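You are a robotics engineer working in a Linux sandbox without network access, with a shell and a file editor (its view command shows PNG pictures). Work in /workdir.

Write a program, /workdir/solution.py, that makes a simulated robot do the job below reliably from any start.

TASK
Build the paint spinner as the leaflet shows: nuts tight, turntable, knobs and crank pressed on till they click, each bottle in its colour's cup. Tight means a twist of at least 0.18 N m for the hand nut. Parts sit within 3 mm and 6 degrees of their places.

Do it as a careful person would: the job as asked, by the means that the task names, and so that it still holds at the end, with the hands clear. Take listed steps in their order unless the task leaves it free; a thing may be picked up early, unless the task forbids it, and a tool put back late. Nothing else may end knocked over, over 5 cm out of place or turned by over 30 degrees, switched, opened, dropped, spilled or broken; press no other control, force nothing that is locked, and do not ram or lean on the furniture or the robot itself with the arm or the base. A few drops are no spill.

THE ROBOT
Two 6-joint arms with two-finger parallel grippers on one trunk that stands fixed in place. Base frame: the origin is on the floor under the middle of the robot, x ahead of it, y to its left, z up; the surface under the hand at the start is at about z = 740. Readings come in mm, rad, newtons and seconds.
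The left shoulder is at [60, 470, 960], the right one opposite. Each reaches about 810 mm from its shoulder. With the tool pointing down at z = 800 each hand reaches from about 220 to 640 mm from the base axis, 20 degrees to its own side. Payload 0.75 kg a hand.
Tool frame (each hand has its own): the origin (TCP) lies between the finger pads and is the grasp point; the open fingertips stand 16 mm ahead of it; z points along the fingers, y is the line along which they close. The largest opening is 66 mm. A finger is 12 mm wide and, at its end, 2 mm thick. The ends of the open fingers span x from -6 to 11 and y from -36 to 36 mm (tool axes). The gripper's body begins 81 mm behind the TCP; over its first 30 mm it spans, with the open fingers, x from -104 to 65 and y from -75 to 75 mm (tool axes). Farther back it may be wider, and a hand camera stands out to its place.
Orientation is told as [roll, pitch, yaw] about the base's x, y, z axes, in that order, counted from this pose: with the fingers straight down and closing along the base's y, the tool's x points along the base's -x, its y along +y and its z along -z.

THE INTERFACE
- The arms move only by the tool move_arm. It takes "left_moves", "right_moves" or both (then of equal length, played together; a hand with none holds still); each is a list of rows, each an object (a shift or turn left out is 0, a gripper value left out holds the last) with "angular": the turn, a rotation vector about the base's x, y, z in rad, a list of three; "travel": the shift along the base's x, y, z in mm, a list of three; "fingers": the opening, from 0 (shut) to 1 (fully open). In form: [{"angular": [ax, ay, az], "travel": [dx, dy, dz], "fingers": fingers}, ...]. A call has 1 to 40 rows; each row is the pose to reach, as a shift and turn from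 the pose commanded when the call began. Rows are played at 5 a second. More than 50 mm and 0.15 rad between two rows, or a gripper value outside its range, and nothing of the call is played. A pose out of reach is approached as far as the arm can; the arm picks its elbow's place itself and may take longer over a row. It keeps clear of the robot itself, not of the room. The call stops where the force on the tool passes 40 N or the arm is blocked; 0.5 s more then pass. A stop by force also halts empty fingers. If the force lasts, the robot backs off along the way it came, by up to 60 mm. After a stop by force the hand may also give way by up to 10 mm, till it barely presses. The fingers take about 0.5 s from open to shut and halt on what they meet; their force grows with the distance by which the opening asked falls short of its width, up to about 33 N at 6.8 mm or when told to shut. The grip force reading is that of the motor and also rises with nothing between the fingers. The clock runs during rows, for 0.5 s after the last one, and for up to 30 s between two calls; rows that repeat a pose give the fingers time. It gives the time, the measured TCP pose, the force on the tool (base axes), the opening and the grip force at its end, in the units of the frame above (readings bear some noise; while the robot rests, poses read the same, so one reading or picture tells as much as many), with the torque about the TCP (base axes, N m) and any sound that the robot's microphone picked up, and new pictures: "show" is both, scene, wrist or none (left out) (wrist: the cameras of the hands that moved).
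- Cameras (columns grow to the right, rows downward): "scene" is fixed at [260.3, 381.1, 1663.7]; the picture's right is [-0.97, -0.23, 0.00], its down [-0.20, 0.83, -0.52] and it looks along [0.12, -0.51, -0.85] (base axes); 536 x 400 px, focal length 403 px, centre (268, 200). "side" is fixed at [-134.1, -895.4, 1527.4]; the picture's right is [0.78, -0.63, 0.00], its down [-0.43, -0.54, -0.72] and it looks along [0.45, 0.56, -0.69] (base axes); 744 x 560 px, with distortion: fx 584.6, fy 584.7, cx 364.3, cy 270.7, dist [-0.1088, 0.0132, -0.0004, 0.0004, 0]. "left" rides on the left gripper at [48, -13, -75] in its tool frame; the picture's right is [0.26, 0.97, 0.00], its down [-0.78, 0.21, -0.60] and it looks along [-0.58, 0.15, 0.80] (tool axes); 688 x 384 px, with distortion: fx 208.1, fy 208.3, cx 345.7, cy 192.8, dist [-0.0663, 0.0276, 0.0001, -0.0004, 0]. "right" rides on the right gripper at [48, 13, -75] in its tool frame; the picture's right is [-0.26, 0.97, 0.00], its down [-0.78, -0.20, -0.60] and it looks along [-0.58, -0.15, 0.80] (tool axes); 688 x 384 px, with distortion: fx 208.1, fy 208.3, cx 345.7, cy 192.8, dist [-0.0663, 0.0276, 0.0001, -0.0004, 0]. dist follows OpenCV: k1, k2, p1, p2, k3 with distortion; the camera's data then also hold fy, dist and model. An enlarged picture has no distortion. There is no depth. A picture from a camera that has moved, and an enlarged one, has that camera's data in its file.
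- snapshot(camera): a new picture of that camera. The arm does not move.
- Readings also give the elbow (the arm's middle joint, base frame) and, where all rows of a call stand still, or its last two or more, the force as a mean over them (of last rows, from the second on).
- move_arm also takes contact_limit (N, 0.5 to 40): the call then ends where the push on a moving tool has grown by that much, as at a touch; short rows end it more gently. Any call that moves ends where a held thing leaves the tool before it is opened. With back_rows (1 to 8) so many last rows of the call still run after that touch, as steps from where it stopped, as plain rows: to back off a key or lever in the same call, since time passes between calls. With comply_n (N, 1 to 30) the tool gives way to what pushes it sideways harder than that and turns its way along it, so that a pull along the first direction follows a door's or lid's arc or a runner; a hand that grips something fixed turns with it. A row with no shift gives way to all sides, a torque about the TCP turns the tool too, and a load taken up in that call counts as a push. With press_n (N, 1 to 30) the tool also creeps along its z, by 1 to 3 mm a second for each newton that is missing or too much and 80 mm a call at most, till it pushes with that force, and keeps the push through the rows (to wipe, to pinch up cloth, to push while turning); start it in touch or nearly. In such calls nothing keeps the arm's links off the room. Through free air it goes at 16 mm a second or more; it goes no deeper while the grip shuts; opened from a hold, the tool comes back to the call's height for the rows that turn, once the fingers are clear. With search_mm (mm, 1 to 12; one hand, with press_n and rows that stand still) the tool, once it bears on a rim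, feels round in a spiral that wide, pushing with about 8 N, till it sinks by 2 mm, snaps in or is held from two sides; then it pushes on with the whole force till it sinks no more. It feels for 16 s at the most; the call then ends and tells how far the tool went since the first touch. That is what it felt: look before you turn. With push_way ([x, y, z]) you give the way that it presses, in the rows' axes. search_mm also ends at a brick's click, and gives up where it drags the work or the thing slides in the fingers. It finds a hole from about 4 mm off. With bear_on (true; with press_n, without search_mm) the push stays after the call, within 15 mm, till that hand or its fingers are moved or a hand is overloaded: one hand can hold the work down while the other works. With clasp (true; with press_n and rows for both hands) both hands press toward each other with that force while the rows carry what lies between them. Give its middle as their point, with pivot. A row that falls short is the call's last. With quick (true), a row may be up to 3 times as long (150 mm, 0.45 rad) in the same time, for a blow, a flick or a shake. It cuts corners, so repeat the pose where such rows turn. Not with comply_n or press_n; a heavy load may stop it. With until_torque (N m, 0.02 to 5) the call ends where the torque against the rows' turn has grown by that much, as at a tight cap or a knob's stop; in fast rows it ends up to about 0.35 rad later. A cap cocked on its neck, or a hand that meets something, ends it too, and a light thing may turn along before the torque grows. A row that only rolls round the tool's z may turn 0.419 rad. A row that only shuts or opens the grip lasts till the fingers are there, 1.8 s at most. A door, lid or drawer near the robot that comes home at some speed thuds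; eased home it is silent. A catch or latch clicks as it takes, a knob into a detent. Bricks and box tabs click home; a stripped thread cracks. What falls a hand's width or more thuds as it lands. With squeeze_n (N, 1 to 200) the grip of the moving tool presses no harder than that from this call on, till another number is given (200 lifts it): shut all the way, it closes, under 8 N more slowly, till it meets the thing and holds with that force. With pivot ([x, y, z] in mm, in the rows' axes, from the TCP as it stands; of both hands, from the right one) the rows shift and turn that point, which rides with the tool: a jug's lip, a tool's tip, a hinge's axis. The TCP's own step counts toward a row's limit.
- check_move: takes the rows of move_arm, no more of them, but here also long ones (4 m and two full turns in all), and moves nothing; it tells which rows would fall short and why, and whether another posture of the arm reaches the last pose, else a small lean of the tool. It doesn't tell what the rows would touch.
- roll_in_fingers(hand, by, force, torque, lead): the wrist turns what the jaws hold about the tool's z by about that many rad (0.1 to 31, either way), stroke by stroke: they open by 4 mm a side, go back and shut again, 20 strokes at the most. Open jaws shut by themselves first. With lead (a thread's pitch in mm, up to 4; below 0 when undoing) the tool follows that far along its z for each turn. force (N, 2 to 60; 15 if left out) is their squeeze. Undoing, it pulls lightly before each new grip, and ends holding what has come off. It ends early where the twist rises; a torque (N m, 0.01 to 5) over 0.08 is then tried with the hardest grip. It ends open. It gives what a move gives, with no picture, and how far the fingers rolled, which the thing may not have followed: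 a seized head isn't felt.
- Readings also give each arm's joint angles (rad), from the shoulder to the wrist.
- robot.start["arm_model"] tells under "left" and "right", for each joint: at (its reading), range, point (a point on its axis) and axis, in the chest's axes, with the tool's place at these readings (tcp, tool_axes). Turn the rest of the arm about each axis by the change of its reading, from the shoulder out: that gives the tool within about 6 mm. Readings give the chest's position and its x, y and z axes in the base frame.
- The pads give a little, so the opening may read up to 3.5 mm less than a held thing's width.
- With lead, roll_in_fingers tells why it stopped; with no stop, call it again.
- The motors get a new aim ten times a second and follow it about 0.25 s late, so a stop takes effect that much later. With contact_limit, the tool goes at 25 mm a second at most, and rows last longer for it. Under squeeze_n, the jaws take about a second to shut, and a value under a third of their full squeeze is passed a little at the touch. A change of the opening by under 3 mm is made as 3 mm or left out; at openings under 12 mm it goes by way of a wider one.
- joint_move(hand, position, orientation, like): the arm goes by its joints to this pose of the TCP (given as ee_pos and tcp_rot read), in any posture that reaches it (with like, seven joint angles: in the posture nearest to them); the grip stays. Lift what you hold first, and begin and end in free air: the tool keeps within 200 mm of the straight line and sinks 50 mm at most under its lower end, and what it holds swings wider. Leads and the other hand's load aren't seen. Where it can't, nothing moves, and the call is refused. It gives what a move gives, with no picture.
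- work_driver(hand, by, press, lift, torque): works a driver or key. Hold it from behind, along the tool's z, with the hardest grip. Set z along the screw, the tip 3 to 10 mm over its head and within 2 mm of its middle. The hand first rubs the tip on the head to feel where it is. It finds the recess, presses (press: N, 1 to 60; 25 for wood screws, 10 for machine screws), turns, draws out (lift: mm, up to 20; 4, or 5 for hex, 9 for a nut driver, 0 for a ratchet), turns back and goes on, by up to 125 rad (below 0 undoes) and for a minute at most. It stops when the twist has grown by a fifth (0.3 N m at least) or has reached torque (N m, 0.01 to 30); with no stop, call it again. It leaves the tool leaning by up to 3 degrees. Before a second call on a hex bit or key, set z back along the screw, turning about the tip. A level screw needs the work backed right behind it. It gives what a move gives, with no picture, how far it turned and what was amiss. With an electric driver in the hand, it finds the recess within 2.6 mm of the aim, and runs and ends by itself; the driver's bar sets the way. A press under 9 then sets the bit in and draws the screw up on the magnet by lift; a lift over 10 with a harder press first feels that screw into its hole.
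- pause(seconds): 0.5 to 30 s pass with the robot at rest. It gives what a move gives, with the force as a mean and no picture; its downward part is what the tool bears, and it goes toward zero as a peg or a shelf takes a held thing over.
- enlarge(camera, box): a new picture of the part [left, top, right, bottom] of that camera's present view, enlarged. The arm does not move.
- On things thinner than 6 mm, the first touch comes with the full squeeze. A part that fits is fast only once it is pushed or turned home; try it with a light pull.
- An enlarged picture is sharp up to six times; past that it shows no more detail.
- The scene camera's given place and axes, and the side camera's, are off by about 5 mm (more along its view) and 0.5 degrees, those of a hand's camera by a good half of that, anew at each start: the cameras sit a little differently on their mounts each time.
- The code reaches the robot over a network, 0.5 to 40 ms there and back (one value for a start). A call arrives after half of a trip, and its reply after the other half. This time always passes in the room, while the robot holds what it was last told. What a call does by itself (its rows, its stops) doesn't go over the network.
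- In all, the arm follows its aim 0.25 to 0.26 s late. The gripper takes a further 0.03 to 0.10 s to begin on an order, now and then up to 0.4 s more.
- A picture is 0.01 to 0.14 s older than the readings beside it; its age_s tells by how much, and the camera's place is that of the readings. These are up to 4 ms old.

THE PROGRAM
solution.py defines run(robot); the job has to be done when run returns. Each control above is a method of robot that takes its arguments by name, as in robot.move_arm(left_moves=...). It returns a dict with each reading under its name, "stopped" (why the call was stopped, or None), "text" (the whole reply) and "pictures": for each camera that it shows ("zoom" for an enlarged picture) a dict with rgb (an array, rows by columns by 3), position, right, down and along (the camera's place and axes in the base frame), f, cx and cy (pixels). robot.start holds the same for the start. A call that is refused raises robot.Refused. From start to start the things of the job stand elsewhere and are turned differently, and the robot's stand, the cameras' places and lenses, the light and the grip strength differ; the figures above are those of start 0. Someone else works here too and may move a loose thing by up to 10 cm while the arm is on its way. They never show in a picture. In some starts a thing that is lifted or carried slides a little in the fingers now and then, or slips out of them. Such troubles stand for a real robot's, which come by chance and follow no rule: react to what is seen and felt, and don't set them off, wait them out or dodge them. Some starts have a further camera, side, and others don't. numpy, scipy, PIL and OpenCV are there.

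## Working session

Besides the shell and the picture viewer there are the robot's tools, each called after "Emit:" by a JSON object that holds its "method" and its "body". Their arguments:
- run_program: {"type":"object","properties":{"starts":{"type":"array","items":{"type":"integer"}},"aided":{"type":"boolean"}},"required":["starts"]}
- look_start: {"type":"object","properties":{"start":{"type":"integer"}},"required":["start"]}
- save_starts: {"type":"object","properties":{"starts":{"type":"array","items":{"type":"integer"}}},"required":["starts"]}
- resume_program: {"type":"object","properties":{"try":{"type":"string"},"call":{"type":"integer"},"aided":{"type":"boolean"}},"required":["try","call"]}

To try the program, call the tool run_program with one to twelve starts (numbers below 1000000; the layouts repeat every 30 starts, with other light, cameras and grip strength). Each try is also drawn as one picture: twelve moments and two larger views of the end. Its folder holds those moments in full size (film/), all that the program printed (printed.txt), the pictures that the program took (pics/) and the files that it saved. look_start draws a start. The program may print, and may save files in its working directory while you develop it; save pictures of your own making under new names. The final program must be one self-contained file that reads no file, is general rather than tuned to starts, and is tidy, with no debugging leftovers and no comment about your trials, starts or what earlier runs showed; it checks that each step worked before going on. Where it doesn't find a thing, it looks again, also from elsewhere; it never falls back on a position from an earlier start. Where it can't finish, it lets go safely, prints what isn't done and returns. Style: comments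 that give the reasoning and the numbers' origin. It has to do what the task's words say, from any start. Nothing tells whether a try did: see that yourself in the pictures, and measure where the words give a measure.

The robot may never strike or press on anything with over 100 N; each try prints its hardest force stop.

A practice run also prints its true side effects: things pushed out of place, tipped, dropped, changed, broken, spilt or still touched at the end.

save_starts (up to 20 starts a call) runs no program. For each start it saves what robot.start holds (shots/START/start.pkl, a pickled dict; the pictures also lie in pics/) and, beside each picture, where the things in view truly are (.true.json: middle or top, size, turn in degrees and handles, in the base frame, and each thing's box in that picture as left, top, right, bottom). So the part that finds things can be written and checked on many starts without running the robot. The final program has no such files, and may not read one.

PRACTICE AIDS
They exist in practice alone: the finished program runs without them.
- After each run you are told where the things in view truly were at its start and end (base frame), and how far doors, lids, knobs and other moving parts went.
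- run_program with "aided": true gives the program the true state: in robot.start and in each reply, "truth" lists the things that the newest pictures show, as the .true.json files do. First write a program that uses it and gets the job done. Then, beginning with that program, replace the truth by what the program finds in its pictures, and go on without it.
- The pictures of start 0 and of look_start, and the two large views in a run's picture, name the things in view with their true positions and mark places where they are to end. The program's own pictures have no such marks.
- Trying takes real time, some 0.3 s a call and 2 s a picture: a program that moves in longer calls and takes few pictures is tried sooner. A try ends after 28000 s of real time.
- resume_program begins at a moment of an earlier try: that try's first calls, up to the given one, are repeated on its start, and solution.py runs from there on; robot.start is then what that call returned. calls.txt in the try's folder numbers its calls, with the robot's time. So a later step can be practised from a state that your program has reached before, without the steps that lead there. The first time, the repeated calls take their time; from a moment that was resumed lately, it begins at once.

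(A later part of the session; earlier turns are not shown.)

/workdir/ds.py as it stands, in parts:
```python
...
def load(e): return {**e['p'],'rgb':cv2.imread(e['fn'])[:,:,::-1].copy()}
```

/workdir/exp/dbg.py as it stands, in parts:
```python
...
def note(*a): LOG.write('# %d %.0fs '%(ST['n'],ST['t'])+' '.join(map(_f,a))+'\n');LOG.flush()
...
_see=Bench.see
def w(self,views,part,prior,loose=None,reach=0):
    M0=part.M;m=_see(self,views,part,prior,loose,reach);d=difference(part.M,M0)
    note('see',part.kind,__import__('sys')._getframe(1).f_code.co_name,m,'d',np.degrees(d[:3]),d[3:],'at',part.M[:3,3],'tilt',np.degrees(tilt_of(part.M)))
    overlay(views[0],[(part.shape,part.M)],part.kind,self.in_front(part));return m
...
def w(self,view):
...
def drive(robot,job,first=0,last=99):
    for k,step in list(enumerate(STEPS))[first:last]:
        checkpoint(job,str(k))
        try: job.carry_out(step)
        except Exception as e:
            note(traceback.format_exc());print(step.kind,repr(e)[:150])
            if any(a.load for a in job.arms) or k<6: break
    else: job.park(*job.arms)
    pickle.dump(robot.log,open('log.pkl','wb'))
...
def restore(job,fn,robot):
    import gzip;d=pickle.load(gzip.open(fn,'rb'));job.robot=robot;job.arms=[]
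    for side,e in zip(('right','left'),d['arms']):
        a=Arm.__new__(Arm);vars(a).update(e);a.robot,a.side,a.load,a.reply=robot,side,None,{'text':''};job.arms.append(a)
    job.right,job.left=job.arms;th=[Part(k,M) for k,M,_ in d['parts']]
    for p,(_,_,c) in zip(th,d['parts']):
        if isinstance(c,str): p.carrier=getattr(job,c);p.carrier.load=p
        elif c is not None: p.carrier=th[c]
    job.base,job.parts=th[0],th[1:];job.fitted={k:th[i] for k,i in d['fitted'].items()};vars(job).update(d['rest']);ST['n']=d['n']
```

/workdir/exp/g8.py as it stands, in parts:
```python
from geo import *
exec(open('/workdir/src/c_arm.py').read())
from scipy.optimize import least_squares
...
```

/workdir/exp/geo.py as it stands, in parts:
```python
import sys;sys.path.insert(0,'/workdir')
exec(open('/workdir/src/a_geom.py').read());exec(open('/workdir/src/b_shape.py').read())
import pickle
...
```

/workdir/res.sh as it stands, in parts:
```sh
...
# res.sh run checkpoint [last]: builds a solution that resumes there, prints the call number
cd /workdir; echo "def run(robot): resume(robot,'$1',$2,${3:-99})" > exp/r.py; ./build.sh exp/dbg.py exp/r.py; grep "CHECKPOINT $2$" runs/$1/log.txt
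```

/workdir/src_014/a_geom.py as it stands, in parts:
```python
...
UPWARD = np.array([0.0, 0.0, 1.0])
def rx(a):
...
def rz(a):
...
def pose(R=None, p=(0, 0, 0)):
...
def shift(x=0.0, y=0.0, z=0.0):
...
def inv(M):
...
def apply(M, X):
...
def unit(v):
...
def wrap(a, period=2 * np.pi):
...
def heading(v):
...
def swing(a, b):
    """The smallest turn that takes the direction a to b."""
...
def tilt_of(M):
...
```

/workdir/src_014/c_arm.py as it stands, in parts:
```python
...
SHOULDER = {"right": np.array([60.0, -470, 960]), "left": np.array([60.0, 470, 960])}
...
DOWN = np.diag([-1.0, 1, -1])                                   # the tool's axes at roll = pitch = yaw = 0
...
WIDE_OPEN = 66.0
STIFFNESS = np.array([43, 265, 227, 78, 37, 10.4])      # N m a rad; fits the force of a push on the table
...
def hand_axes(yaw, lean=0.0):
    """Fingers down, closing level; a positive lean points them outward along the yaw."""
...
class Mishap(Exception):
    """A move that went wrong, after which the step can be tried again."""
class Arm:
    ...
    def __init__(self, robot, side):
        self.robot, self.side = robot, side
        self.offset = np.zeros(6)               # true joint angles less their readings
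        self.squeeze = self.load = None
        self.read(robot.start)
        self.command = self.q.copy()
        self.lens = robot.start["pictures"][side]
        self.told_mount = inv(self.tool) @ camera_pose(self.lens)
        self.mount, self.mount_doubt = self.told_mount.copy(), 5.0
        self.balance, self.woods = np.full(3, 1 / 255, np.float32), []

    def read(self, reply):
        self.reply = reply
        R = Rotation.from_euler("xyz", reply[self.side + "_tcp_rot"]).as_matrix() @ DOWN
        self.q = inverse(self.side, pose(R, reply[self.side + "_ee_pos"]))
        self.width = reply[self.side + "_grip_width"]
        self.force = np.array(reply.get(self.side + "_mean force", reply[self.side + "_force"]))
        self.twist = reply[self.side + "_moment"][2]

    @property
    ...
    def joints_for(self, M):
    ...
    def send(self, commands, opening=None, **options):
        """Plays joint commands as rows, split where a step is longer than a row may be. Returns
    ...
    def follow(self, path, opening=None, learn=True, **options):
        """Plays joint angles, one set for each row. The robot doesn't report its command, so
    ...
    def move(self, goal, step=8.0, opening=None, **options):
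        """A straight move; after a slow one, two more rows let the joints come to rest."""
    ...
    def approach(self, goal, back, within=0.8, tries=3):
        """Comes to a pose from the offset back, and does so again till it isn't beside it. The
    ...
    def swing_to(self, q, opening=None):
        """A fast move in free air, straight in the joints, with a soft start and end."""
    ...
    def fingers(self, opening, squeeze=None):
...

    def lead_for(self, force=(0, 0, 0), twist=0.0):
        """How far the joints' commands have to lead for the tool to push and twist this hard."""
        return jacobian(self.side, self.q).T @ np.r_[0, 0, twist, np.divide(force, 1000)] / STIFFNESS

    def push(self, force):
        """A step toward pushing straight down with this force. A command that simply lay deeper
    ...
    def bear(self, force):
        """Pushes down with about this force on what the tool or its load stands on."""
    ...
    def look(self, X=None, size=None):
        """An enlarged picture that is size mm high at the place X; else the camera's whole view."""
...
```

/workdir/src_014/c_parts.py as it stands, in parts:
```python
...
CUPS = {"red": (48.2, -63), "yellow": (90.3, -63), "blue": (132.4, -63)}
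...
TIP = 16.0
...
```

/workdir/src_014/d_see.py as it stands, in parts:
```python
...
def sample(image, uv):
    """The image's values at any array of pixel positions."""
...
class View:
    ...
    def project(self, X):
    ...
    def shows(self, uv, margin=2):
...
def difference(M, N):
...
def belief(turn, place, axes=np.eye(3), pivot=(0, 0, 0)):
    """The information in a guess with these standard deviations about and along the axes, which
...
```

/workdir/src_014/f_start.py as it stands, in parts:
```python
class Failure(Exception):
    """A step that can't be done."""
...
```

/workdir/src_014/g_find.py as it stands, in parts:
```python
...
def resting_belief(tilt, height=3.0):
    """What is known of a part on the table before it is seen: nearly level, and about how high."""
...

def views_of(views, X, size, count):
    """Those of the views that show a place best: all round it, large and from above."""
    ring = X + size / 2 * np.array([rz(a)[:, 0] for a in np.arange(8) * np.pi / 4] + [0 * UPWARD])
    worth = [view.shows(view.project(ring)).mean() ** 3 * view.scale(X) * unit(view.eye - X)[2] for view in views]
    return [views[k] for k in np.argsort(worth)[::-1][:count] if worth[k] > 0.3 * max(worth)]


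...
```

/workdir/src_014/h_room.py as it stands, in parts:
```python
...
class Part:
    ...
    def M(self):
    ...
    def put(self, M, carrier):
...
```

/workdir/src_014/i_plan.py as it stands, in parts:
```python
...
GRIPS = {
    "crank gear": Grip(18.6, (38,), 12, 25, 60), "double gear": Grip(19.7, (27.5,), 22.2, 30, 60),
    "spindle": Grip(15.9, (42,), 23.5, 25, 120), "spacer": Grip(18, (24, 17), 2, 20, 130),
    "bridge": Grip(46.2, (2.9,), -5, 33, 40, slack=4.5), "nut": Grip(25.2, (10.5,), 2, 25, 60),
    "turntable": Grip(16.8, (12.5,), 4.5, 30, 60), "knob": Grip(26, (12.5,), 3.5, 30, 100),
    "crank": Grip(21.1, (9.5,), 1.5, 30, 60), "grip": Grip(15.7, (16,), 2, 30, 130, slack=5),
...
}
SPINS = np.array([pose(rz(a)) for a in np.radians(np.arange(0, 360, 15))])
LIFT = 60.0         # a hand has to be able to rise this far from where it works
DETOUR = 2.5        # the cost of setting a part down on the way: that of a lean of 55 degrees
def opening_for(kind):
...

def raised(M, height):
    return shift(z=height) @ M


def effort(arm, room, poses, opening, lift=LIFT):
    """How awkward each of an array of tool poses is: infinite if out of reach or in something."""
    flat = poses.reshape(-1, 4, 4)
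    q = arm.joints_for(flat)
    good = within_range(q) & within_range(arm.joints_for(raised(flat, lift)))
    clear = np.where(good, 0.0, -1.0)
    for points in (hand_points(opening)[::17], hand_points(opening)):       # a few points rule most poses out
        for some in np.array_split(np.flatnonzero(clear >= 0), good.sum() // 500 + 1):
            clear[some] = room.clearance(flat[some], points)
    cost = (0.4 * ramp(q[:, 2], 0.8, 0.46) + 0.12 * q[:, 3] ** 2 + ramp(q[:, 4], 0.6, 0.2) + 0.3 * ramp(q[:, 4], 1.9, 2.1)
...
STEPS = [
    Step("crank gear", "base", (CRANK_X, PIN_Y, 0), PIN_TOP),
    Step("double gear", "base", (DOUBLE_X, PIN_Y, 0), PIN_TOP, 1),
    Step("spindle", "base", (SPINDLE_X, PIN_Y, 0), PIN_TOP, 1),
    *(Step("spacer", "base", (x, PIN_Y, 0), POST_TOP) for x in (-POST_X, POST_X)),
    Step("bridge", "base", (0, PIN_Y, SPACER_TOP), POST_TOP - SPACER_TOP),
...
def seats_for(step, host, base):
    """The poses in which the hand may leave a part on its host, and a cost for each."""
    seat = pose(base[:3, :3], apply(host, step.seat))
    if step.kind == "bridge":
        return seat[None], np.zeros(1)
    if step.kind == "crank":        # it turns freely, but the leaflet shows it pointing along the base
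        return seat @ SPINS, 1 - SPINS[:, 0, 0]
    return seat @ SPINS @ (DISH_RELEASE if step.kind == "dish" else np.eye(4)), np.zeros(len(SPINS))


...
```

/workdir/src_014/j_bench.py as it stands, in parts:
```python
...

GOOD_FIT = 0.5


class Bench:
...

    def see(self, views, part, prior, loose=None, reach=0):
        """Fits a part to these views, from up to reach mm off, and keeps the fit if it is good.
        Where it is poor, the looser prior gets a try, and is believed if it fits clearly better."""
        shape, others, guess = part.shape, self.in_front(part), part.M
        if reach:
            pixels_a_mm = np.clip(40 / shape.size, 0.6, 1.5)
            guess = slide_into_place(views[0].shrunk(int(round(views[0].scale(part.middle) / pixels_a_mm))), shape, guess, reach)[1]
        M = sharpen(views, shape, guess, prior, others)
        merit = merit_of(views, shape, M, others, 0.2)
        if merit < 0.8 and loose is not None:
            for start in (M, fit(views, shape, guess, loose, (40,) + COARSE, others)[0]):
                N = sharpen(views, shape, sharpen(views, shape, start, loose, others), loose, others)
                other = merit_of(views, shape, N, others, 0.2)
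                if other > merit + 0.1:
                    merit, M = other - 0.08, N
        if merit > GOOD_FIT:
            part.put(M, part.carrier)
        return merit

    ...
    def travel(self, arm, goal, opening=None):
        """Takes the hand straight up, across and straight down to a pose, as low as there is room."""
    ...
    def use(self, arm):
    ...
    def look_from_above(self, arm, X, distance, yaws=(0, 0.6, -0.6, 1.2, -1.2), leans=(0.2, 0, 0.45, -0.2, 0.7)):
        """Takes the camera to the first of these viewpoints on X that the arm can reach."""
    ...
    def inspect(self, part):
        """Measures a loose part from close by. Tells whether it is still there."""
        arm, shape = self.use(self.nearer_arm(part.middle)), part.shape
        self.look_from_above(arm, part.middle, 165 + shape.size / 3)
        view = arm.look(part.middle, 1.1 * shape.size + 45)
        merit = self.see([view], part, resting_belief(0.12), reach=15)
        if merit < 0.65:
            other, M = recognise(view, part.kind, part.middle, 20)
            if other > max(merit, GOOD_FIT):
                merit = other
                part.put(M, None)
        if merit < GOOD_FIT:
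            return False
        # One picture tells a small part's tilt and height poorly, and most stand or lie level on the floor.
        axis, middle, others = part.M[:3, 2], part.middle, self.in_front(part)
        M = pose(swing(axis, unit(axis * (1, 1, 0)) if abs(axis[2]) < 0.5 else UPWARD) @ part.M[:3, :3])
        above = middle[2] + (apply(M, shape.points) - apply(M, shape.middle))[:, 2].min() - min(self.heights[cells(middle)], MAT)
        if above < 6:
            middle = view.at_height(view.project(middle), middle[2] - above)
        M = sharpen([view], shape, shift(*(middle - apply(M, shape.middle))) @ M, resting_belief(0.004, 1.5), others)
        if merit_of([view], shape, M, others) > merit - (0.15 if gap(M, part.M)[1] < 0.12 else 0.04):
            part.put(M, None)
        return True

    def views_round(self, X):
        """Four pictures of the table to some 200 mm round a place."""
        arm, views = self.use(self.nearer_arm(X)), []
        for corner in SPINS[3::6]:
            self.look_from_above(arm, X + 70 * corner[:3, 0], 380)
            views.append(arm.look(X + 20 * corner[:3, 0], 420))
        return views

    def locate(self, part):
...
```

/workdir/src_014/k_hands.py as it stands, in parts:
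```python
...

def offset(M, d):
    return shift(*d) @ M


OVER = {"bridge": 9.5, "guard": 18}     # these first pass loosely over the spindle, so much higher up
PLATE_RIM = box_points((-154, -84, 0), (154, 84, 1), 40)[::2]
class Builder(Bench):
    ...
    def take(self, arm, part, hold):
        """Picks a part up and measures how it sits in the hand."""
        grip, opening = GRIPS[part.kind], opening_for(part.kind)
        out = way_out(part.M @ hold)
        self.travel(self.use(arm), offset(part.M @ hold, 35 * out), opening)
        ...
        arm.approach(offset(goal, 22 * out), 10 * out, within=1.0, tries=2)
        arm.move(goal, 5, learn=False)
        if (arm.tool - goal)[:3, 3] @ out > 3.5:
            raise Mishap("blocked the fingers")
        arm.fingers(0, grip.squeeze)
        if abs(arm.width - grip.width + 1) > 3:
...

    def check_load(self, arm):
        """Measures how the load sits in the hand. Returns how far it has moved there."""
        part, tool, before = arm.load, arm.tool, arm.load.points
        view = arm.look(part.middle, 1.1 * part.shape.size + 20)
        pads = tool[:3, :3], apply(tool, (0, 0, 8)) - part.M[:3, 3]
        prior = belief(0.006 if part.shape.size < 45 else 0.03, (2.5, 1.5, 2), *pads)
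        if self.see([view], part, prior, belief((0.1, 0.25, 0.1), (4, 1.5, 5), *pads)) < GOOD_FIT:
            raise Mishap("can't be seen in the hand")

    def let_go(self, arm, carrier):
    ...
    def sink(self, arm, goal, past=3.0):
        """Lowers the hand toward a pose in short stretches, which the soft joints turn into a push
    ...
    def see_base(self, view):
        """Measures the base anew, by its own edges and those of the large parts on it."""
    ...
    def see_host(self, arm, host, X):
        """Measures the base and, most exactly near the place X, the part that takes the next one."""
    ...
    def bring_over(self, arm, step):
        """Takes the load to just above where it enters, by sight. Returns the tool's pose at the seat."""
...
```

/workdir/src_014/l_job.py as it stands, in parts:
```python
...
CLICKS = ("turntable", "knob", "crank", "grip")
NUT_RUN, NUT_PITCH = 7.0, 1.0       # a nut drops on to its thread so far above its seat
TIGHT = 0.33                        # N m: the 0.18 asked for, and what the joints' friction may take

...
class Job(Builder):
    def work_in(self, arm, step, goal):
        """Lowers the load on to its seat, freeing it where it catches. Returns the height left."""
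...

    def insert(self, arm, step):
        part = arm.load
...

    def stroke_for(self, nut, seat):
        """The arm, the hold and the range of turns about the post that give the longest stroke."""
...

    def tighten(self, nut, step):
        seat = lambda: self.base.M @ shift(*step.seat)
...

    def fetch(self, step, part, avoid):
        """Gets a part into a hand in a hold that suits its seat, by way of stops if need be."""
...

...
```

```bash
cd /workdir && python3 - <<'E'
import re
def sub(fn,a,b,cnt=1):
    s=open('src/'+fn).read(); assert s.count(a)>=1,(fn,a); assert cnt!=1 or s.count(a)==1,(fn,a,s.count(a)); open('src/'+fn,'w').write(s.replace(a,b))
sub('c_arm.py','''        self.squeeze = self.load = None
''','''        self.squeeze = self.load = None
        self.clicks = 0                         # how many have been heard while this arm moved
''')
sub('c_arm.py','''        self.twist = reply[self.side + "_moment"][2]
''','''        self.moment = np.array(reply[self.side + "_moment"])
        self.clicks += any(sound in reply.get("heard", "") for sound in ("snap", "click"))
''')
sub('c_arm.py','''    def lead_for(self''','''    def twist_about(self, X):
        """The torque on the tool about the upright line through X."""
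        return (self.moment + np.cross(self.tool[:3, 3] - X, self.force) / 1000)[2]

    def lead_for(self''')

sub('g_find.py','''def views_of(views''','''def hollowness(view, part):
    """Which end of the crank's grip a view shows (0 for its foot), and how dark that end's middle
    is beside its rim; None if it shows neither well."""
    eye, length = apply(inv(part.M), view.eye), 2 * part.shape.middle[2]
    end = UPWARD * length * (eye[2] > length / 2)
    uv = view.project(apply(part.M, end + np.multiply.outer((1.5, 2.8, 5.6, 6.2), SPINS[:, :3, 0])))
    if abs(unit(eye - end)[2]) < 0.5 or view.shows(uv).mean() < 0.7:
        return None
    middle, rim = np.median(sample(view.rgb, uv).reshape(2, -1), axis=1)
    return end[2], middle / rim


def views_of(views''')

sub('i_plan.py','return seat @ SPINS, 1 - SPINS[:, 0, 0]','return seat @ SPINS, 2 * abs(wrap(np.arange(len(SPINS)) * SPIN))')
sub('i_plan.py','''SPINS = np.array([pose(rz(a)) for a in np.radians(np.arange(0, 360, 15))])
''','')
s=open('src/a_geom.py').read()
s+='''

def raised(M, height):
    return shift(z=height) @ M


def offset(M, d):
    return shift(*d) @ M


SPIN = np.radians(15)
SPINS = np.array([pose(rz(k * SPIN)) for k in range(24)])
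'''
open('src/a_geom.py','w').write(s)
sub('i_plan.py','''def raised(M, height):
    return shift(z=height) @ M


''','')
sub('k_hands.py','''def offset(M, d):
    return shift(*d) @ M


''','')

sub('j_bench.py','def see(self, views, part, prior, loose=None, reach=0):','def see(self, views, part, prior, loose=None, reach=0, least=GOOD_FIT):')
sub('j_bench.py','''        if merit > GOOD_FIT:
            part.put(M, part.carrier)
''','''        if merit > least:
            part.put(M, part.carrier)
''')
sub('j_bench.py','''            part.put(M, None)
        return True
''','''            part.put(M, None)
        if part.kind == "grip":
            self.tell_ends(arm, part)
        return True

    def tell_ends(self, arm, part):
        """The crank's grip has nearly the same outline either way round, so look into one end."""
        axis = part.M[:3, 2]
        if abs(axis[2]) < 0.7:
            yaw = wrap(heading(axis) - heading(part.middle - SHOULDER[arm.side]), np.pi)
            self.look_from_above(arm, part.middle, 160, (yaw, 0.75 * yaw, yaw + np.pi), (0.6, 0.5, 0.75))
        view = arm.look(part.middle, 60)
        self.see([view], part, resting_belief(0.01, 1.5), reach=8)
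        self.check_ends(view, part)

    def check_ends(self, view, part):
        """Turns the grip's pose end for end if the view shows its hole at the top or none at its foot."""
        seen = hollowness(view, part)
        note("ends", seen)
        if seen and (seen[1] < HOLLOW) == (seen[0] > 0):
            part.put(part.M @ pose(rx(np.pi), 2 * part.shape.middle), part.carrier)
''')
sub('j_bench.py','''GOOD_FIT = 0.5
''','''GOOD_FIT = 0.5
HOLLOW = 0.78       # the grip's hole is about half as bright as its rim, its shut end as bright
''')

sub('k_hands.py','''        arm.move(goal, 5, learn=False)
        if (arm.tool - goal)[:3, 3] @ out > 3.5:
            raise Mishap("blocked the fingers")
''','''        short = lambda: (arm.tool - goal)[:3, 3] @ out
        arm.move(goal, 5)
        if short() > 2 and arm.force[2] < 5:
            arm.move(goal, 5)
        if short() > 3.5:
            raise Mishap("blocked the fingers")
''')
sub('k_hands.py','''        """Measures how the load sits in the hand. Returns how far it has moved there."""
        part, tool, before = arm.load, arm.tool, arm.load.points
''','''        """Measures how the load sits in the hand."""
        part, tool = arm.load, arm.tool
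''')
sub('k_hands.py','''        if self.see([view], part, prior, belief((0.1, 0.25, 0.1), (4, 1.5, 5), *pads)) < GOOD_FIT:
            raise Mishap("can't be seen in the hand")
''','''        if self.see([view], part, prior, belief((0.1, 0.25, 0.1), (4, 1.5, 5), *pads), least=FAIR_FIT) < FAIR_FIT:
            raise Mishap("can't be seen in the hand")
        if GRIPS[part.kind].radius:                 # by convention, a wall is held on the part's +y
            part.local = part.local @ pose(rz(heading(inv(part.local)[:3, 3]) - np.pi / 2))
        if part.kind == "grip":
            self.check_ends(view, part)
''')
sub('j_bench.py','''GOOD_FIT = 0.5
''','''GOOD_FIT, FAIR_FIT = 0.5, 0.4      # the lesser merit will do where the hand has felt that the part is
''')

s=open('src/l_job.py').read()
i=s.index('    def insert(self');j=s.index('    def stroke_for')
s=s[:i]+'''    def press(self, arm):
        """Pushes down ever harder, to just under the force at which the robot stops."""
        for force in (12, 17, 22, 26, 29, 31, 31):
            arm.push(force)
        note("pressed", arm.force, arm.clicks)
        arm.bear(4)

    def press_with_tips(self, part):
        """Presses on the middle of a part's top with shut fingers."""
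        X, room = part.shape.points, self.room(part)
        top = apply(part.M, UPWARD * X[np.hypot(X[:, 0], X[:, 1]) < 3, 2].max())
        tools = np.array([pose(hand_axes(k * SPIN, lean), top) @ shift(-1, 0, -TIP)
                          for lean in (0, 0.17, 0.35, 0.52) for k in range(len(SPINS))])
        costs = np.array([effort(arm, room, tools, 0) + 15 * (1 + tools[:, 2, 2]) for arm in self.arms])
        k, best = np.unravel_index(costs.argmin(), costs.shape)
        arm, hold = self.use(self.arms[k]), inv(part.M) @ tools[best]
        self.travel(arm, raised(part.M @ hold, 35), WIDE_OPEN)
        self.see_host(arm, part, top)
        arm.fingers(0, 20)
        arm.approach(raised(part.M @ hold, 8), 10 * UPWARD)
        self.sink(arm, part.M @ hold, 6)
        self.press(arm)
        arm.move(raised(arm.tool, 35), 8)
        arm.fingers(WIDE_OPEN)

    def on_seat(self, arm, part, step):
        """Tells whether the part that the hand has just let go is seen on its seat."""
        seat = lambda: apply(self.fitted[step.host].M, step.seat) + UPWARD * NUT_RUN * (step.kind == "nut")
        upright = inv(self.base.M) @ pose(swing(part.M[:3, 2], UPWARD) @ part.M[:3, :3], seat())
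        for again in (False, True):
            if again:
                self.look_from_above(arm, part.middle, 170 + part.shape.size / 3)
                self.see_base(arm.look())
            part.local = upright
            view = arm.look(part.middle, 1.1 * part.shape.size + 25)
            merit = self.see([view], part, belief((0.01, 0.01, 0.1), 1), belief(0.1, (3, 3, 6)), least=FAIR_FIT)
            miss = part.M[:3, 3] - seat()
            note("seen on seat", merit, miss, np.degrees(tilt_of(part.M)))
            if merit > FAIR_FIT and np.linalg.norm(miss * (1, 1, 0.7)) < 3 and tilt_of(part.M) < min(0.1, 8 / part.shape.size):
                return True
        return False

    def insert(self, arm, step):
        part, clicks = arm.load, self.clicks()
        goal = self.bring_over(arm, step)
        note("over", (arm.tool - goal)[:3, 3], np.degrees(difference(arm.tool, goal)[:3]))
        height = self.sink(arm, goal, 0.5) if step.kind == "dish" else self.work_in(arm, step, goal)
        if height > {"nut": NUT_RUN + 3}.get(step.kind, 6 if step.kind in CLICKS else 3):
            raise Mishap("won't go down")
        if step.kind == "dish":
            note("sunk", height)
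            self.check_load(arm)
        if step.kind in CLICKS:
            self.press(arm)
        self.let_go(arm, self.base)
        seated = self.on_seat(arm, part, step)
        if step.kind in CLICKS:
            if self.clicks() == clicks and np.linalg.norm(part.M[:3, 3] - apply(self.fitted[step.host].M, step.seat)) < 7:
                self.press_with_tips(part)
                seated = self.on_seat(arm, part, step)
            seated |= self.clicks() > clicks
        if not seated:
            part.put(part.M, None)
            raise Mishap("isn't on its seat")

    def clicks(self):
        return sum(arm.clicks for arm in self.arms)

'''+s[j:]
i=s.index('    def tighten(self');j=s.index('    def fetch(')
s=s[:i]+'''    def run_down(self, arm, path):
        """A light stroke, till the nut resists. Returns the share of it that was made."""
        if arm.follow(path, learn=False, until_torque=0.12):
            return 1.0
        return np.linalg.norm(np.array(path) - arm.q, axis=1).argmin() / len(path)

    def wrench(self, arm, turned_by, axis):
        """A short, hard stroke in steps that each add no more twist than is missing. Returns the twist reached."""
        angle, twists = 0.0, [0.0]
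        while angle < LAST_STROKE and np.mean(twists[-2:]) < TIGHT:
            more = np.clip(TIGHT + 0.06 - twists[-1], 0.02, 0.3) / STIFFNESS[5]
            arm.send([arm.command + turned_by(angle + more) - turned_by(angle)] * 2)
            angle += more
            twists.append(arm.twist_about(axis))
        note("wrench", angle, np.array(twists))
        return np.mean(twists[-2:])

    def tighten(self, nut, step):
        """Screws a nut down, stroke by stroke. Each stroke begins with the same approach from
        above, so that the joints' friction doesn't let the hand wander."""
        arm, hold, start, end = self.stroke_for(nut, self.base.M @ shift(*step.seat))
        note("strokes", arm.side, np.degrees(tilt_of(hold @ pose(DOWN))), hold[:3, 3], start, end)
        opening, place, turned, snug = opening_for("nut"), np.array(step.seat), 0.0, False
        thread = lambda a: pose(rz(a), (0, 0, a * NUT_PITCH / 2 / np.pi))
        tool = lambda a: raised(self.base.M @ pose(rz(a), place), max(NUT_RUN - thread(turned)[2, 3], 0) / 2) @ hold
        self.travel(self.use(arm), raised(tool(start), 30), opening)
        self.see_host(arm, self.base, nut.middle)
        self.see([arm.look(nut.middle, 55)], nut, belief((0.004, 0.004, 0.3), (2, 2, 0.5)))
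        place[:2] = nut.local[:2, 3]
        for _ in range(int(2 * np.pi * (NUT_RUN + 4) / NUT_PITCH / (start - end)) + 12):
            first = min((start + end + LAST_STROKE) / 2, start) if snug else start
            try:
                arm.swing_to(arm.joints_for(raised(tool(first), 26)))
                self.see_base(arm.look())
                arm.approach(raised(tool(first), 16), 10 * UPWARD, within=1.5, tries=2)
                arm.move(tool(first), 5)
                arm.fingers(0, 33 if snug else 8)
                if abs(arm.width - GRIPS["nut"].width + 0.5) > 2:
                    raise Mishap("wasn't between the fingers")
                frame = arm.tool @ inv(hold)
                note("gripped", (arm.tool - tool(first))[:3, 3], arm.width)
                turned_by = lambda a: arm.joints_for(frame @ thread(-a) @ hold)
                if snug:
                    twist = self.wrench(arm, turned_by, frame[:3, 3])
                    snug = twist > 0.1
                else:
                    share = self.run_down(arm, [turned_by(a) for a in np.linspace(0, start - end, int((start - end) / 0.12) + 2)])
                    turned, twist, snug = turned + share * (start - end), 0, share < 1
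                    note("stroke", turned, arm.twist_about(frame[:3, 3]), arm.width, (arm.tool @ inv(hold) - frame)[:3, 3], arm.force)
            except Mishap as mishap:
                note("mishap", mishap)
                twist = 0
            if twist:
                arm.send([arm.command - arm.lead_for(twist=-twist)] * 2)
            arm.fingers(opening)
            arm.move(raised(arm.tool, 26), 8)
            if twist >= TIGHT:
                nut.local = shift(*place)
                self.see_base(arm.look())
                return
        raise Failure("the nut doesn't get tight")

'''+s[j:]
s=s.replace('''TIGHT = 0.33 ''','''LAST_STROKE = 0.4                   # rad: so little that the base, should it turn along, stays in place
TIGHT = 0.33 ''')
s+='''
    def steps(self):
        """The leaflet's steps. It leaves the bottles' order free: the hand doesn't have to reach over one."""
        reach = lambda step: min(np.linalg.norm(apply(self.base.M, step.seat) - shoulder) for shoulder in SHOULDER.values())
        return STEPS[:-len(CUPS)] + sorted(STEPS[-len(CUPS):], key=reach, reverse=True)
'''
open('src/l_job.py','w').write(s)

s=open('exp/dbg.py').read()
s=s.replace('def w(self,views,part,prior,loose=None,reach=0):\n    M0=part.M;m=_see(self,views,part,prior,loose,reach)','def w(self,views,part,*a,**k):\n    M0=part.M;m=_see(self,views,part,*a,**k)')
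s=s.replace("list(enumerate(STEPS))","list(enumerate(job.steps()))").replace("a.robot,a.side,a.load,a.reply=robot,side,None,{'text':''}","a.robot,a.side,a.load,a.reply,a.clicks=robot,side,None,{'text':''},0")
open('exp/dbg.py','w').write(s)
E
cat lint.py; ./build.sh exp/dbg.py exp/e7.py; sed -n 1,60p exp/fake.py
```

```text
import sys,symtable,builtins,ast
f=sys.argv[1] if len(sys.argv)>1 else 'solution.py';src=open(f).read();top=symtable.symtable(src,f,'exec')
G={s.get_name() for s in top.get_symbols() if s.is_assigned() or s.is_imported() or s.is_namespace()}|set(dir(builtins))
used=set()
def walk(t):
    for s in t.get_symbols():
        if s.is_referenced() and (s.is_global() or t is top):
            used.add(s.get_name())
            if s.get_name() not in G: print('undefined',s.get_name(),'in',t.get_name())
    for c in t.get_children(): walk(c)
walk(top)
if len(sys.argv)>2:
    print('unused globals',sorted(G-used-set(dir(builtins))))
    T=ast.parse(src);attrs={n.attr for n in ast.walk(T) if isinstance(n,ast.Attribute) and isinstance(n.ctx,ast.Load)}
    print('unused methods',[m.name for c in T.body if isinstance(c,ast.ClassDef) for m in c.body if isinstance(m,ast.FunctionDef) and m.name not in attrs and not m.name.startswith('__')])
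2256 solution.py
import sys;sys.path.insert(0,'/workdir')
from tr import *
exec(open('/workdir/solution.py').read())
class Fake:
    Refused=Exception
    def __init__(s,n):
        s.start=start(n);s.start['truth']=truth(n);s.M={h:pose(Rotation.from_euler('xyz',s.start[h+'_tcp_rot']).as_matrix()@DOWN,s.start[h+'_ee_pos']) for h in('left','right')};s.n=0;s.t=0
    def rep(s,cam=None):
        o=dict(s.start);o['stopped']=None
        for h,M in s.M.items(): o[h+'_ee_pos']=M[:3,3].tolist();o[h+'_tcp_rot']=Rotation.from_matrix(M[:3,:3]@DOWN).as_euler('xyz').tolist()
        o['pictures']={**o['pictures'],'zoom':o['pictures']['left']};return o
    def move_arm(s,**k):
        for h in s.M:
            if h+'_moves' in k: r=k[h+'_moves'][-1];s.M[h]=pose(rot(r['angular'])@s.M[h][:3,:3],s.M[h][:3,3]+r['travel']);s.t+=0.5+0.2*len(k[h+'_moves'])
        return s.rep()
    def enlarge(s,**k): s.n+=1;return s.rep()
    snapshot=enlarge
import os;os.chdir('/tmp')
for n in (0,7,11,23): f=Fake(n);run(f);print(n,f.n,f.t)
```

Emit:
{"method": "run_program", "body": {"starts": [23,6,14,0,7,11]}}

```text
start 23: the program ran to its end; ended at 492 s after 291 calls; force stops 0; side effects: spinner bridge is still touched; picture: runs/015_start23/film.png
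truly, at the start (base frame, mm): spinner base middle [567.0, -95.0, 771.0], turned -20.0 degrees; crank gear middle [710.0, -351.0, 776.0], turned -173.0 degrees; double gear middle [541.0, -342.0, 762.0], turned -86.0 degrees; spindle gear middle [466.0, 109.0, 778.0], turned 158.0 degrees; spacer middle [406.0, 98.0, 763.0], turned 97.0 degrees; spacer middle [455.0, -286.0, 763.0], turned -88.0 degrees; gear bridge middle [605.0, -506.0, 762.0], turned -3.0 degrees; splash guard middle [636.0, 298.0, 768.0], turned 175.0 degrees; paper dish middle [484.0, 337.0, 753.0], turned 2.0 degrees; squeeze bottle middle [801.0, -378.0, 778.0], turned -177.0 degrees; squeeze bottle middle [637.0, -432.0, 783.0], turned -86.0 degrees; squeeze bottle middle [588.0, -435.0, 783.0], turned -36.0 degrees; hand nut middle [340.0, 202.0, 747.0], turned -14.0 degrees; hand nut middle [432.0, -360.0, 753.0], turned 94.0 degrees; crank middle [440.0, -409.0, 756.0], turned -157.0 degrees; crank grip middle [411.0, -489.0, 754.0], turned -84.0 degrees
truly, at the end (base frame, mm): spinner base middle [567.0, -95.0, 771.0], turned -19.0 degrees; crank gear middle [641.0, -111.0, 779.0], turned -154.0 degrees; double gear middle [584.0, -90.0, 765.0], turned -10.0 degrees; spindle gear middle [528.0, -70.0, 781.0], turned 60.0 degrees; spacer middle [441.0, -40.0, 766.0], turned 137.0 degrees; spacer middle [700.0, -130.0, 766.0], turned 44.0 degrees; gear bridge middle [603.0, -506.0, 821.0], turned -2.0 degrees; splash guard middle [636.0, 298.0, 768.0], turned 175.0 degrees; paper dish middle [484.0, 337.0, 753.0], turned 2.0 degrees; squeeze bottle middle [801.0, -378.0, 778.0], turned -177.0 degrees; squeeze bottle middle [638.0, -431.0, 783.0], turned -86.0 degrees; squeeze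 bottle middle [588.0, -434.0, 783.0], turned -36.0 degrees; hand nut middle [340.0, 202.0, 747.0], turned -14.0 degrees; hand nut middle [433.0, -358.0, 753.0], turned 94.0 degrees; crank middle [441.0, -409.0, 756.0], turned -157.0 degrees; crank grip middle [402.0, -489.0, 754.0], turned -175.0 degrees
parts 17 t 146.8
bridge Mishap('has no place to be put down')

start 6: the program ran to its end; ended at 635 s after 382 calls; force stops 0; side effects: spinner spacer1 is still touched; picture: runs/015_start6/film.png
truly, at the start (base frame, mm): spinner base middle [545.0, -150.0, 771.0], turned 0.0 degrees; crank gear middle [676.0, -322.0, 776.0], turned -100.0 degrees; double gear middle [553.0, -400.0, 762.0], turned -78.0 degrees; spindle gear middle [352.0, 24.0, 778.0], turned -68.0 degrees; spacer middle [462.0, -8.0, 749.0], turned 12.0 degrees; spacer middle [568.0, -298.0, 757.0], turned 55.0 degrees; gear bridge middle [608.0, -560.0, 762.0], turned 12.0 degrees; splash guard middle [616.0, 223.0, 767.0], turned -155.0 degrees; paper dish middle [359.0, 198.0, 753.0], turned -78.0 degrees; squeeze bottle middle [813.0, -479.0, 778.0], turned 83.0 degrees; squeeze bottle middle [698.0, -488.0, 783.0], turned 41.0 degrees; squeeze bottle middle [460.0, -512.0, 783.0], turned -88.0 degrees; hand nut middle [270.0, 170.0, 748.0], turned 77.0 degrees; hand nut middle [448.0, -433.0, 753.0], turned 102.0 degrees; crank middle [503.0, -507.0, 756.0], turned 92.0 degrees; crank grip middle [710.0, -595.0, 748.0], turned 72.0 degrees
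truly, at the end (base frame, mm): spinner base middle [547.0, -148.0, 771.0], turned -5.0 degrees; crank gear middle [622.0, -146.0, 779.0], turned -100.0 degrees; double gear middle [563.0, -140.0, 765.0], turned -82.0 degrees; spindle gear middle [503.0, -134.0, 781.0], turned -99.0 degrees; spacer middle [411.0, -125.0, 766.0], turned -23.0 degrees; spacer middle [682.0, -154.0, 833.0], turned -21.0 degrees; gear bridge middle [607.0, -560.0, 762.0], turned 12.0 degrees; splash guard middle [616.0, 222.0, 767.0], turned -154.0 degrees; paper dish middle [358.0, 196.0, 753.0], turned -78.0 degrees; squeeze bottle middle [813.0, -479.0, 778.0], turned 83.0 degrees; squeeze bottle middle [698.0, -487.0, 783.0], turned 41.0 degrees; squeeze bottle middle [460.0, -512.0, 783.0], turned -88.0 degrees; hand nut middle [268.0, 168.0, 748.0], turned 77.0 degrees; hand nut middle [447.0, -433.0, 753.0], turned 102.0 degrees; crank middle [503.0, -507.0, 756.0], turned 92.0 degrees; crank grip middle [710.0, -595.0, 748.0], turned 72.0 degrees
parts 17 t 147.5
spacer Mishap('stopped in row 2 (right hand): the arm was blocked; the commanded pose is now the measured one')

start 14: the program ran to its end; ended at 2619 s after 1572 calls; force stops 0; side effects: none; picture: runs/015_start14/film.png
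truly, at the start (base frame, mm): spinner base middle [506.0, -175.0, 771.0], turned -99.0 degrees; crank gear middle [533.0, -422.0, 776.0], turned -95.0 degrees; double gear middle [413.0, -411.0, 762.0], turned -95.0 degrees; spindle gear middle [456.0, 52.0, 778.0], turned -95.0 degrees; spacer middle [287.0, 41.0, 749.0], turned 84.0 degrees; spacer middle [343.0, -350.0, 763.0], turned -40.0 degrees; gear bridge middle [418.0, -580.0, 762.0], turned -5.0 degrees; splash guard middle [578.0, 204.0, 768.0], turned -147.0 degrees; paper dish middle [354.0, 252.0, 753.0], turned -147.0 degrees; squeeze bottle middle [637.0, -380.0, 778.0], turned -141.0 degrees; squeeze bottle middle [727.0, -549.0, 778.0], turned 142.0 degrees; squeeze bottle middle [434.0, -510.0, 783.0], turned -95.0 degrees; hand nut middle [337.0, 136.0, 753.0], turned -77.0 degrees; hand nut middle [303.0, -411.0, 753.0], turned 85.0 degrees; crank middle [298.0, -503.0, 756.0], turned -27.0 degrees; crank grip middle [357.0, -628.0, 748.0], turned 113.0 degrees
truly, at the end (base frame, mm): spinner base middle [509.0, -165.0, 771.0], turned -98.0 degrees; crank gear middle [508.0, -240.0, 779.0], turned -78.0 degrees; double gear middle [517.0, -181.0, 765.0], turned -52.0 degrees; spindle gear middle [525.0, -122.0, 781.0], turned -124.0 degrees; spacer middle [538.0, -30.0, 766.0], turned -78.0 degrees; spacer middle [499.0, -302.0, 766.0], turned 13.0 degrees; gear bridge middle [518.0, -167.0, 789.0], turned -98.0 degrees; splash guard middle [523.0, -114.0, 816.0], turned 23.0 degrees; paper dish middle [354.0, 252.0, 753.0], turned -147.0 degrees; squeeze bottle middle [440.0, -203.0, 787.0], turned -1.0 degrees; squeeze bottle middle [433.0, -245.0, 787.0], turned -120.0 degrees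; squeeze bottle middle [428.0, -287.0, 787.0], turned -2.0 degrees; hand nut middle [538.0, -31.0, 796.0], turned -123.0 degrees; hand nut middle [499.0, -302.0, 796.0], turned 2.0 degrees; crank middle [505.0, -253.0, 810.0], turned -101.0 degrees; crank grip middle [503.0, -268.0, 822.0], turned -50.0 degrees
parts 17 t 147.5
guard Failure("the guard couldn't be fitted")
turntable Failure("the turntable couldn't be fitted")
dish KeyError('turntable')
knob KeyError('turntable')

start 0: the program ran to its end; ended at 2478 s after 1574 calls; force stops 0; side effects: none; picture: runs/015_start0/film.png
truly, at the start (base frame, mm): spinner base middle [434.0, -289.0, 771.0], turned -26.0 degrees; crank gear middle [482.0, -549.0, 776.0], turned -98.0 degrees; double gear middle [364.0, -532.0, 762.0], turned -98.0 degrees; spindle gear middle [406.0, -94.0, 778.0], turned -11.0 degrees; spacer middle [370.0, -68.0, 763.0], turned -98.0 degrees; spacer middle [285.0, -424.0, 749.0], turned 7.0 degrees; gear bridge middle [359.0, -701.0, 762.0], turned -8.0 degrees; splash guard middle [585.0, 84.0, 768.0], turned -172.0 degrees; paper dish middle [345.0, 169.0, 753.0], turned -98.0 degrees; squeeze bottle middle [566.0, -670.0, 752.0], turned -104.0 degrees; squeeze bottle middle [596.0, -595.0, 778.0], turned -102.0 degrees; squeeze bottle middle [306.0, -622.0, 783.0], turned 49.0 degrees; hand nut middle [400.0, 73.0, 753.0], turned -21.0 degrees; hand nut middle [269.0, -500.0, 753.0], turned -142.0 degrees; crank middle [245.0, -593.0, 756.0], turned 94.0 degrees; crank grip middle [351.0, -754.0, 748.0], turned 49.0 degrees
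truly, at the end (base frame, mm): spinner base middle [435.0, -288.0, 771.0], turned -25.0 degrees; crank gear middle [507.0, -311.0, 779.0], turned -40.0 degrees; double gear middle [453.0, -285.0, 765.0], turned -86.0 degrees; spindle gear middle [399.0, -259.0, 781.0], turned 48.0 degrees; spacer middle [315.0, -221.0, 766.0], turned -128.0 degrees; spacer middle [563.0, -338.0, 766.0], turned -115.0 degrees; gear bridge middle [439.0, -279.0, 789.0], turned -25.0 degrees; splash guard middle [399.0, -259.0, 811.0], turned -175.0 degrees; paper dish middle [398.0, -259.0, 814.0], turned -4.0 degrees; squeeze bottle middle [451.0, -366.0, 787.0], turned -27.0 degrees; squeeze bottle middle [489.0, -383.0, 787.0], turned 114.0 degrees; squeeze bottle middle [528.0, -401.0, 787.0], turned 142.0 degrees; hand nut middle [563.0, -337.0, 796.0], turned -175.0 degrees; hand nut middle [315.0, -220.0, 796.0], turned -146.0 degrees; crank middle [519.0, -316.0, 810.0], turned -24.0 degrees; crank grip middle [533.0, -322.0, 822.0], turned -87.0 degrees
parts 17 t 149.9

start 7: the program ran to its end; ended at 2237 s after 1427 calls; force stops 0; side effects: none; picture: runs/015_start7/film.png
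truly, at the start (base frame, mm): spinner base middle [480.0, -189.0, 771.0], turned -84.0 degrees; crank gear middle [578.0, -422.0, 776.0], turned -86.0 degrees; double gear middle [458.0, -431.0, 762.0], turned -86.0 degrees; spindle gear middle [462.0, 26.0, 778.0], turned -148.0 degrees; spacer middle [300.0, 10.0, 763.0], turned -168.0 degrees; spacer middle [375.0, -346.0, 757.0], turned 162.0 degrees; gear bridge middle [487.0, -632.0, 760.0], turned 177.0 degrees; splash guard middle [605.0, 195.0, 767.0], turned -96.0 degrees; paper dish middle [318.0, 270.0, 752.0], turned 61.0 degrees; squeeze bottle middle [673.0, -387.0, 778.0], turned 78.0 degrees; squeeze bottle middle [672.0, -334.0, 778.0], turned -136.0 degrees; squeeze bottle middle [543.0, -502.0, 783.0], turned 156.0 degrees; hand nut middle [286.0, 59.0, 753.0], turned -120.0 degrees; hand nut middle [314.0, -506.0, 753.0], turned -70.0 degrees; crank middle [367.0, -513.0, 756.0], turned 4.0 degrees; crank grip middle [361.0, -425.0, 754.0], turned -4.0 degrees
truly, at the end (base frame, mm): spinner base middle [482.0, -188.0, 771.0], turned -85.0 degrees; crank gear middle [498.0, -262.0, 779.0], turned -93.0 degrees; double gear middle [494.0, -202.0, 765.0], turned -102.0 degrees; spindle gear middle [488.0, -142.0, 781.0], turned -104.0 degrees; spacer middle [481.0, -51.0, 766.0], turned 59.0 degrees; spacer middle [503.0, -324.0, 766.0], turned 137.0 degrees; gear bridge middle [492.0, -188.0, 789.0], turned -85.0 degrees; splash guard middle [488.0, -144.0, 811.0], turned 174.0 degrees; paper dish middle [424.0, 201.0, 753.0], turned -41.0 degrees; squeeze bottle middle [424.0, -241.0, 787.0], turned 133.0 degrees; squeeze bottle middle [427.0, -283.0, 787.0], turned -95.0 degrees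; squeeze bottle middle [430.0, -324.0, 787.0], turned -113.0 degrees; hand nut middle [481.0, -51.0, 796.0], turned 104.0 degrees; hand nut middle [503.0, -324.0, 796.0], turned -62.0 degrees; crank middle [499.0, -275.0, 810.0], turned -85.0 degrees; crank grip middle [500.0, -290.0, 822.0], turned -45.0 degrees
parts 17 t 144.2
dish Failure('no hand can bring the dish to its place')

start 11: the program ran to its end; ended at 2019 s after 1238 calls; force stops 0; side effects: none; picture: runs/015_start11/film.png
truly, at the start (base frame, mm): spinner base middle [400.0, -311.0, 771.0], turned 172.0 degrees; crank gear middle [426.0, -584.0, 776.0], turned -104.0 degrees; double gear middle [310.0, -555.0, 762.0], turned -104.0 degrees; spindle gear middle [291.0, -184.0, 756.0], turned -15.0 degrees; spacer middle [461.0, -146.0, 763.0], turned -6.0 degrees; spacer middle [240.0, -478.0, 763.0], turned -150.0 degrees; gear bridge middle [288.0, -722.0, 762.0], turned -14.0 degrees; splash guard middle [651.0, 21.0, 767.0], turned -110.0 degrees; paper dish middle [362.0, 123.0, 753.0], turned 32.0 degrees; squeeze bottle middle [521.0, -707.0, 778.0], turned -149.0 degrees; squeeze bottle middle [430.0, -685.0, 783.0], turned 3.0 degrees; squeeze bottle middle [330.0, -668.0, 783.0], turned -179.0 degrees; hand nut middle [290.0, -44.0, 753.0], turned 66.0 degrees; hand nut middle [201.0, -537.0, 753.0], turned 76.0 degrees; crank middle [193.0, -636.0, 756.0], turned -18.0 degrees; crank grip middle [258.0, -639.0, 760.0], turned 76.0 degrees
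truly, at the end (base frame, mm): spinner base middle [400.0, -311.0, 771.0], turned 172.0 degrees; crank gear middle [325.0, -310.0, 779.0], turned -60.0 degrees; double gear middle [384.0, -319.0, 765.0], turned -68.0 degrees; spindle gear middle [443.0, -327.0, 781.0], turned 67.0 degrees; spacer middle [534.0, -339.0, 766.0], turned 35.0 degrees; spacer middle [263.0, -301.0, 766.0], turned -146.0 degrees; gear bridge middle [399.0, -320.0, 789.0], turned 172.0 degrees; splash guard middle [651.0, 21.0, 767.0], turned -110.0 degrees; paper dish middle [443.0, -326.0, 814.0], turned 81.0 degrees; squeeze bottle middle [362.0, -242.0, 787.0], turned 8.0 degrees; squeeze bottle middle [320.0, -236.0, 787.0], turned 24.0 degrees; squeeze bottle middle [277.0, -230.0, 787.0], turned -133.0 degrees; hand nut middle [534.0, -339.0, 796.0], turned 143.0 degrees; hand nut middle [263.0, -302.0, 796.0], turned 100.0 degrees; crank middle [312.0, -309.0, 810.0], turned 174.0 degrees; crank grip middle [297.0, -307.0, 822.0], turned 135.0 degrees
parts 17 t 238.4
guard Failure('no hand can bring the guard to its place')
```

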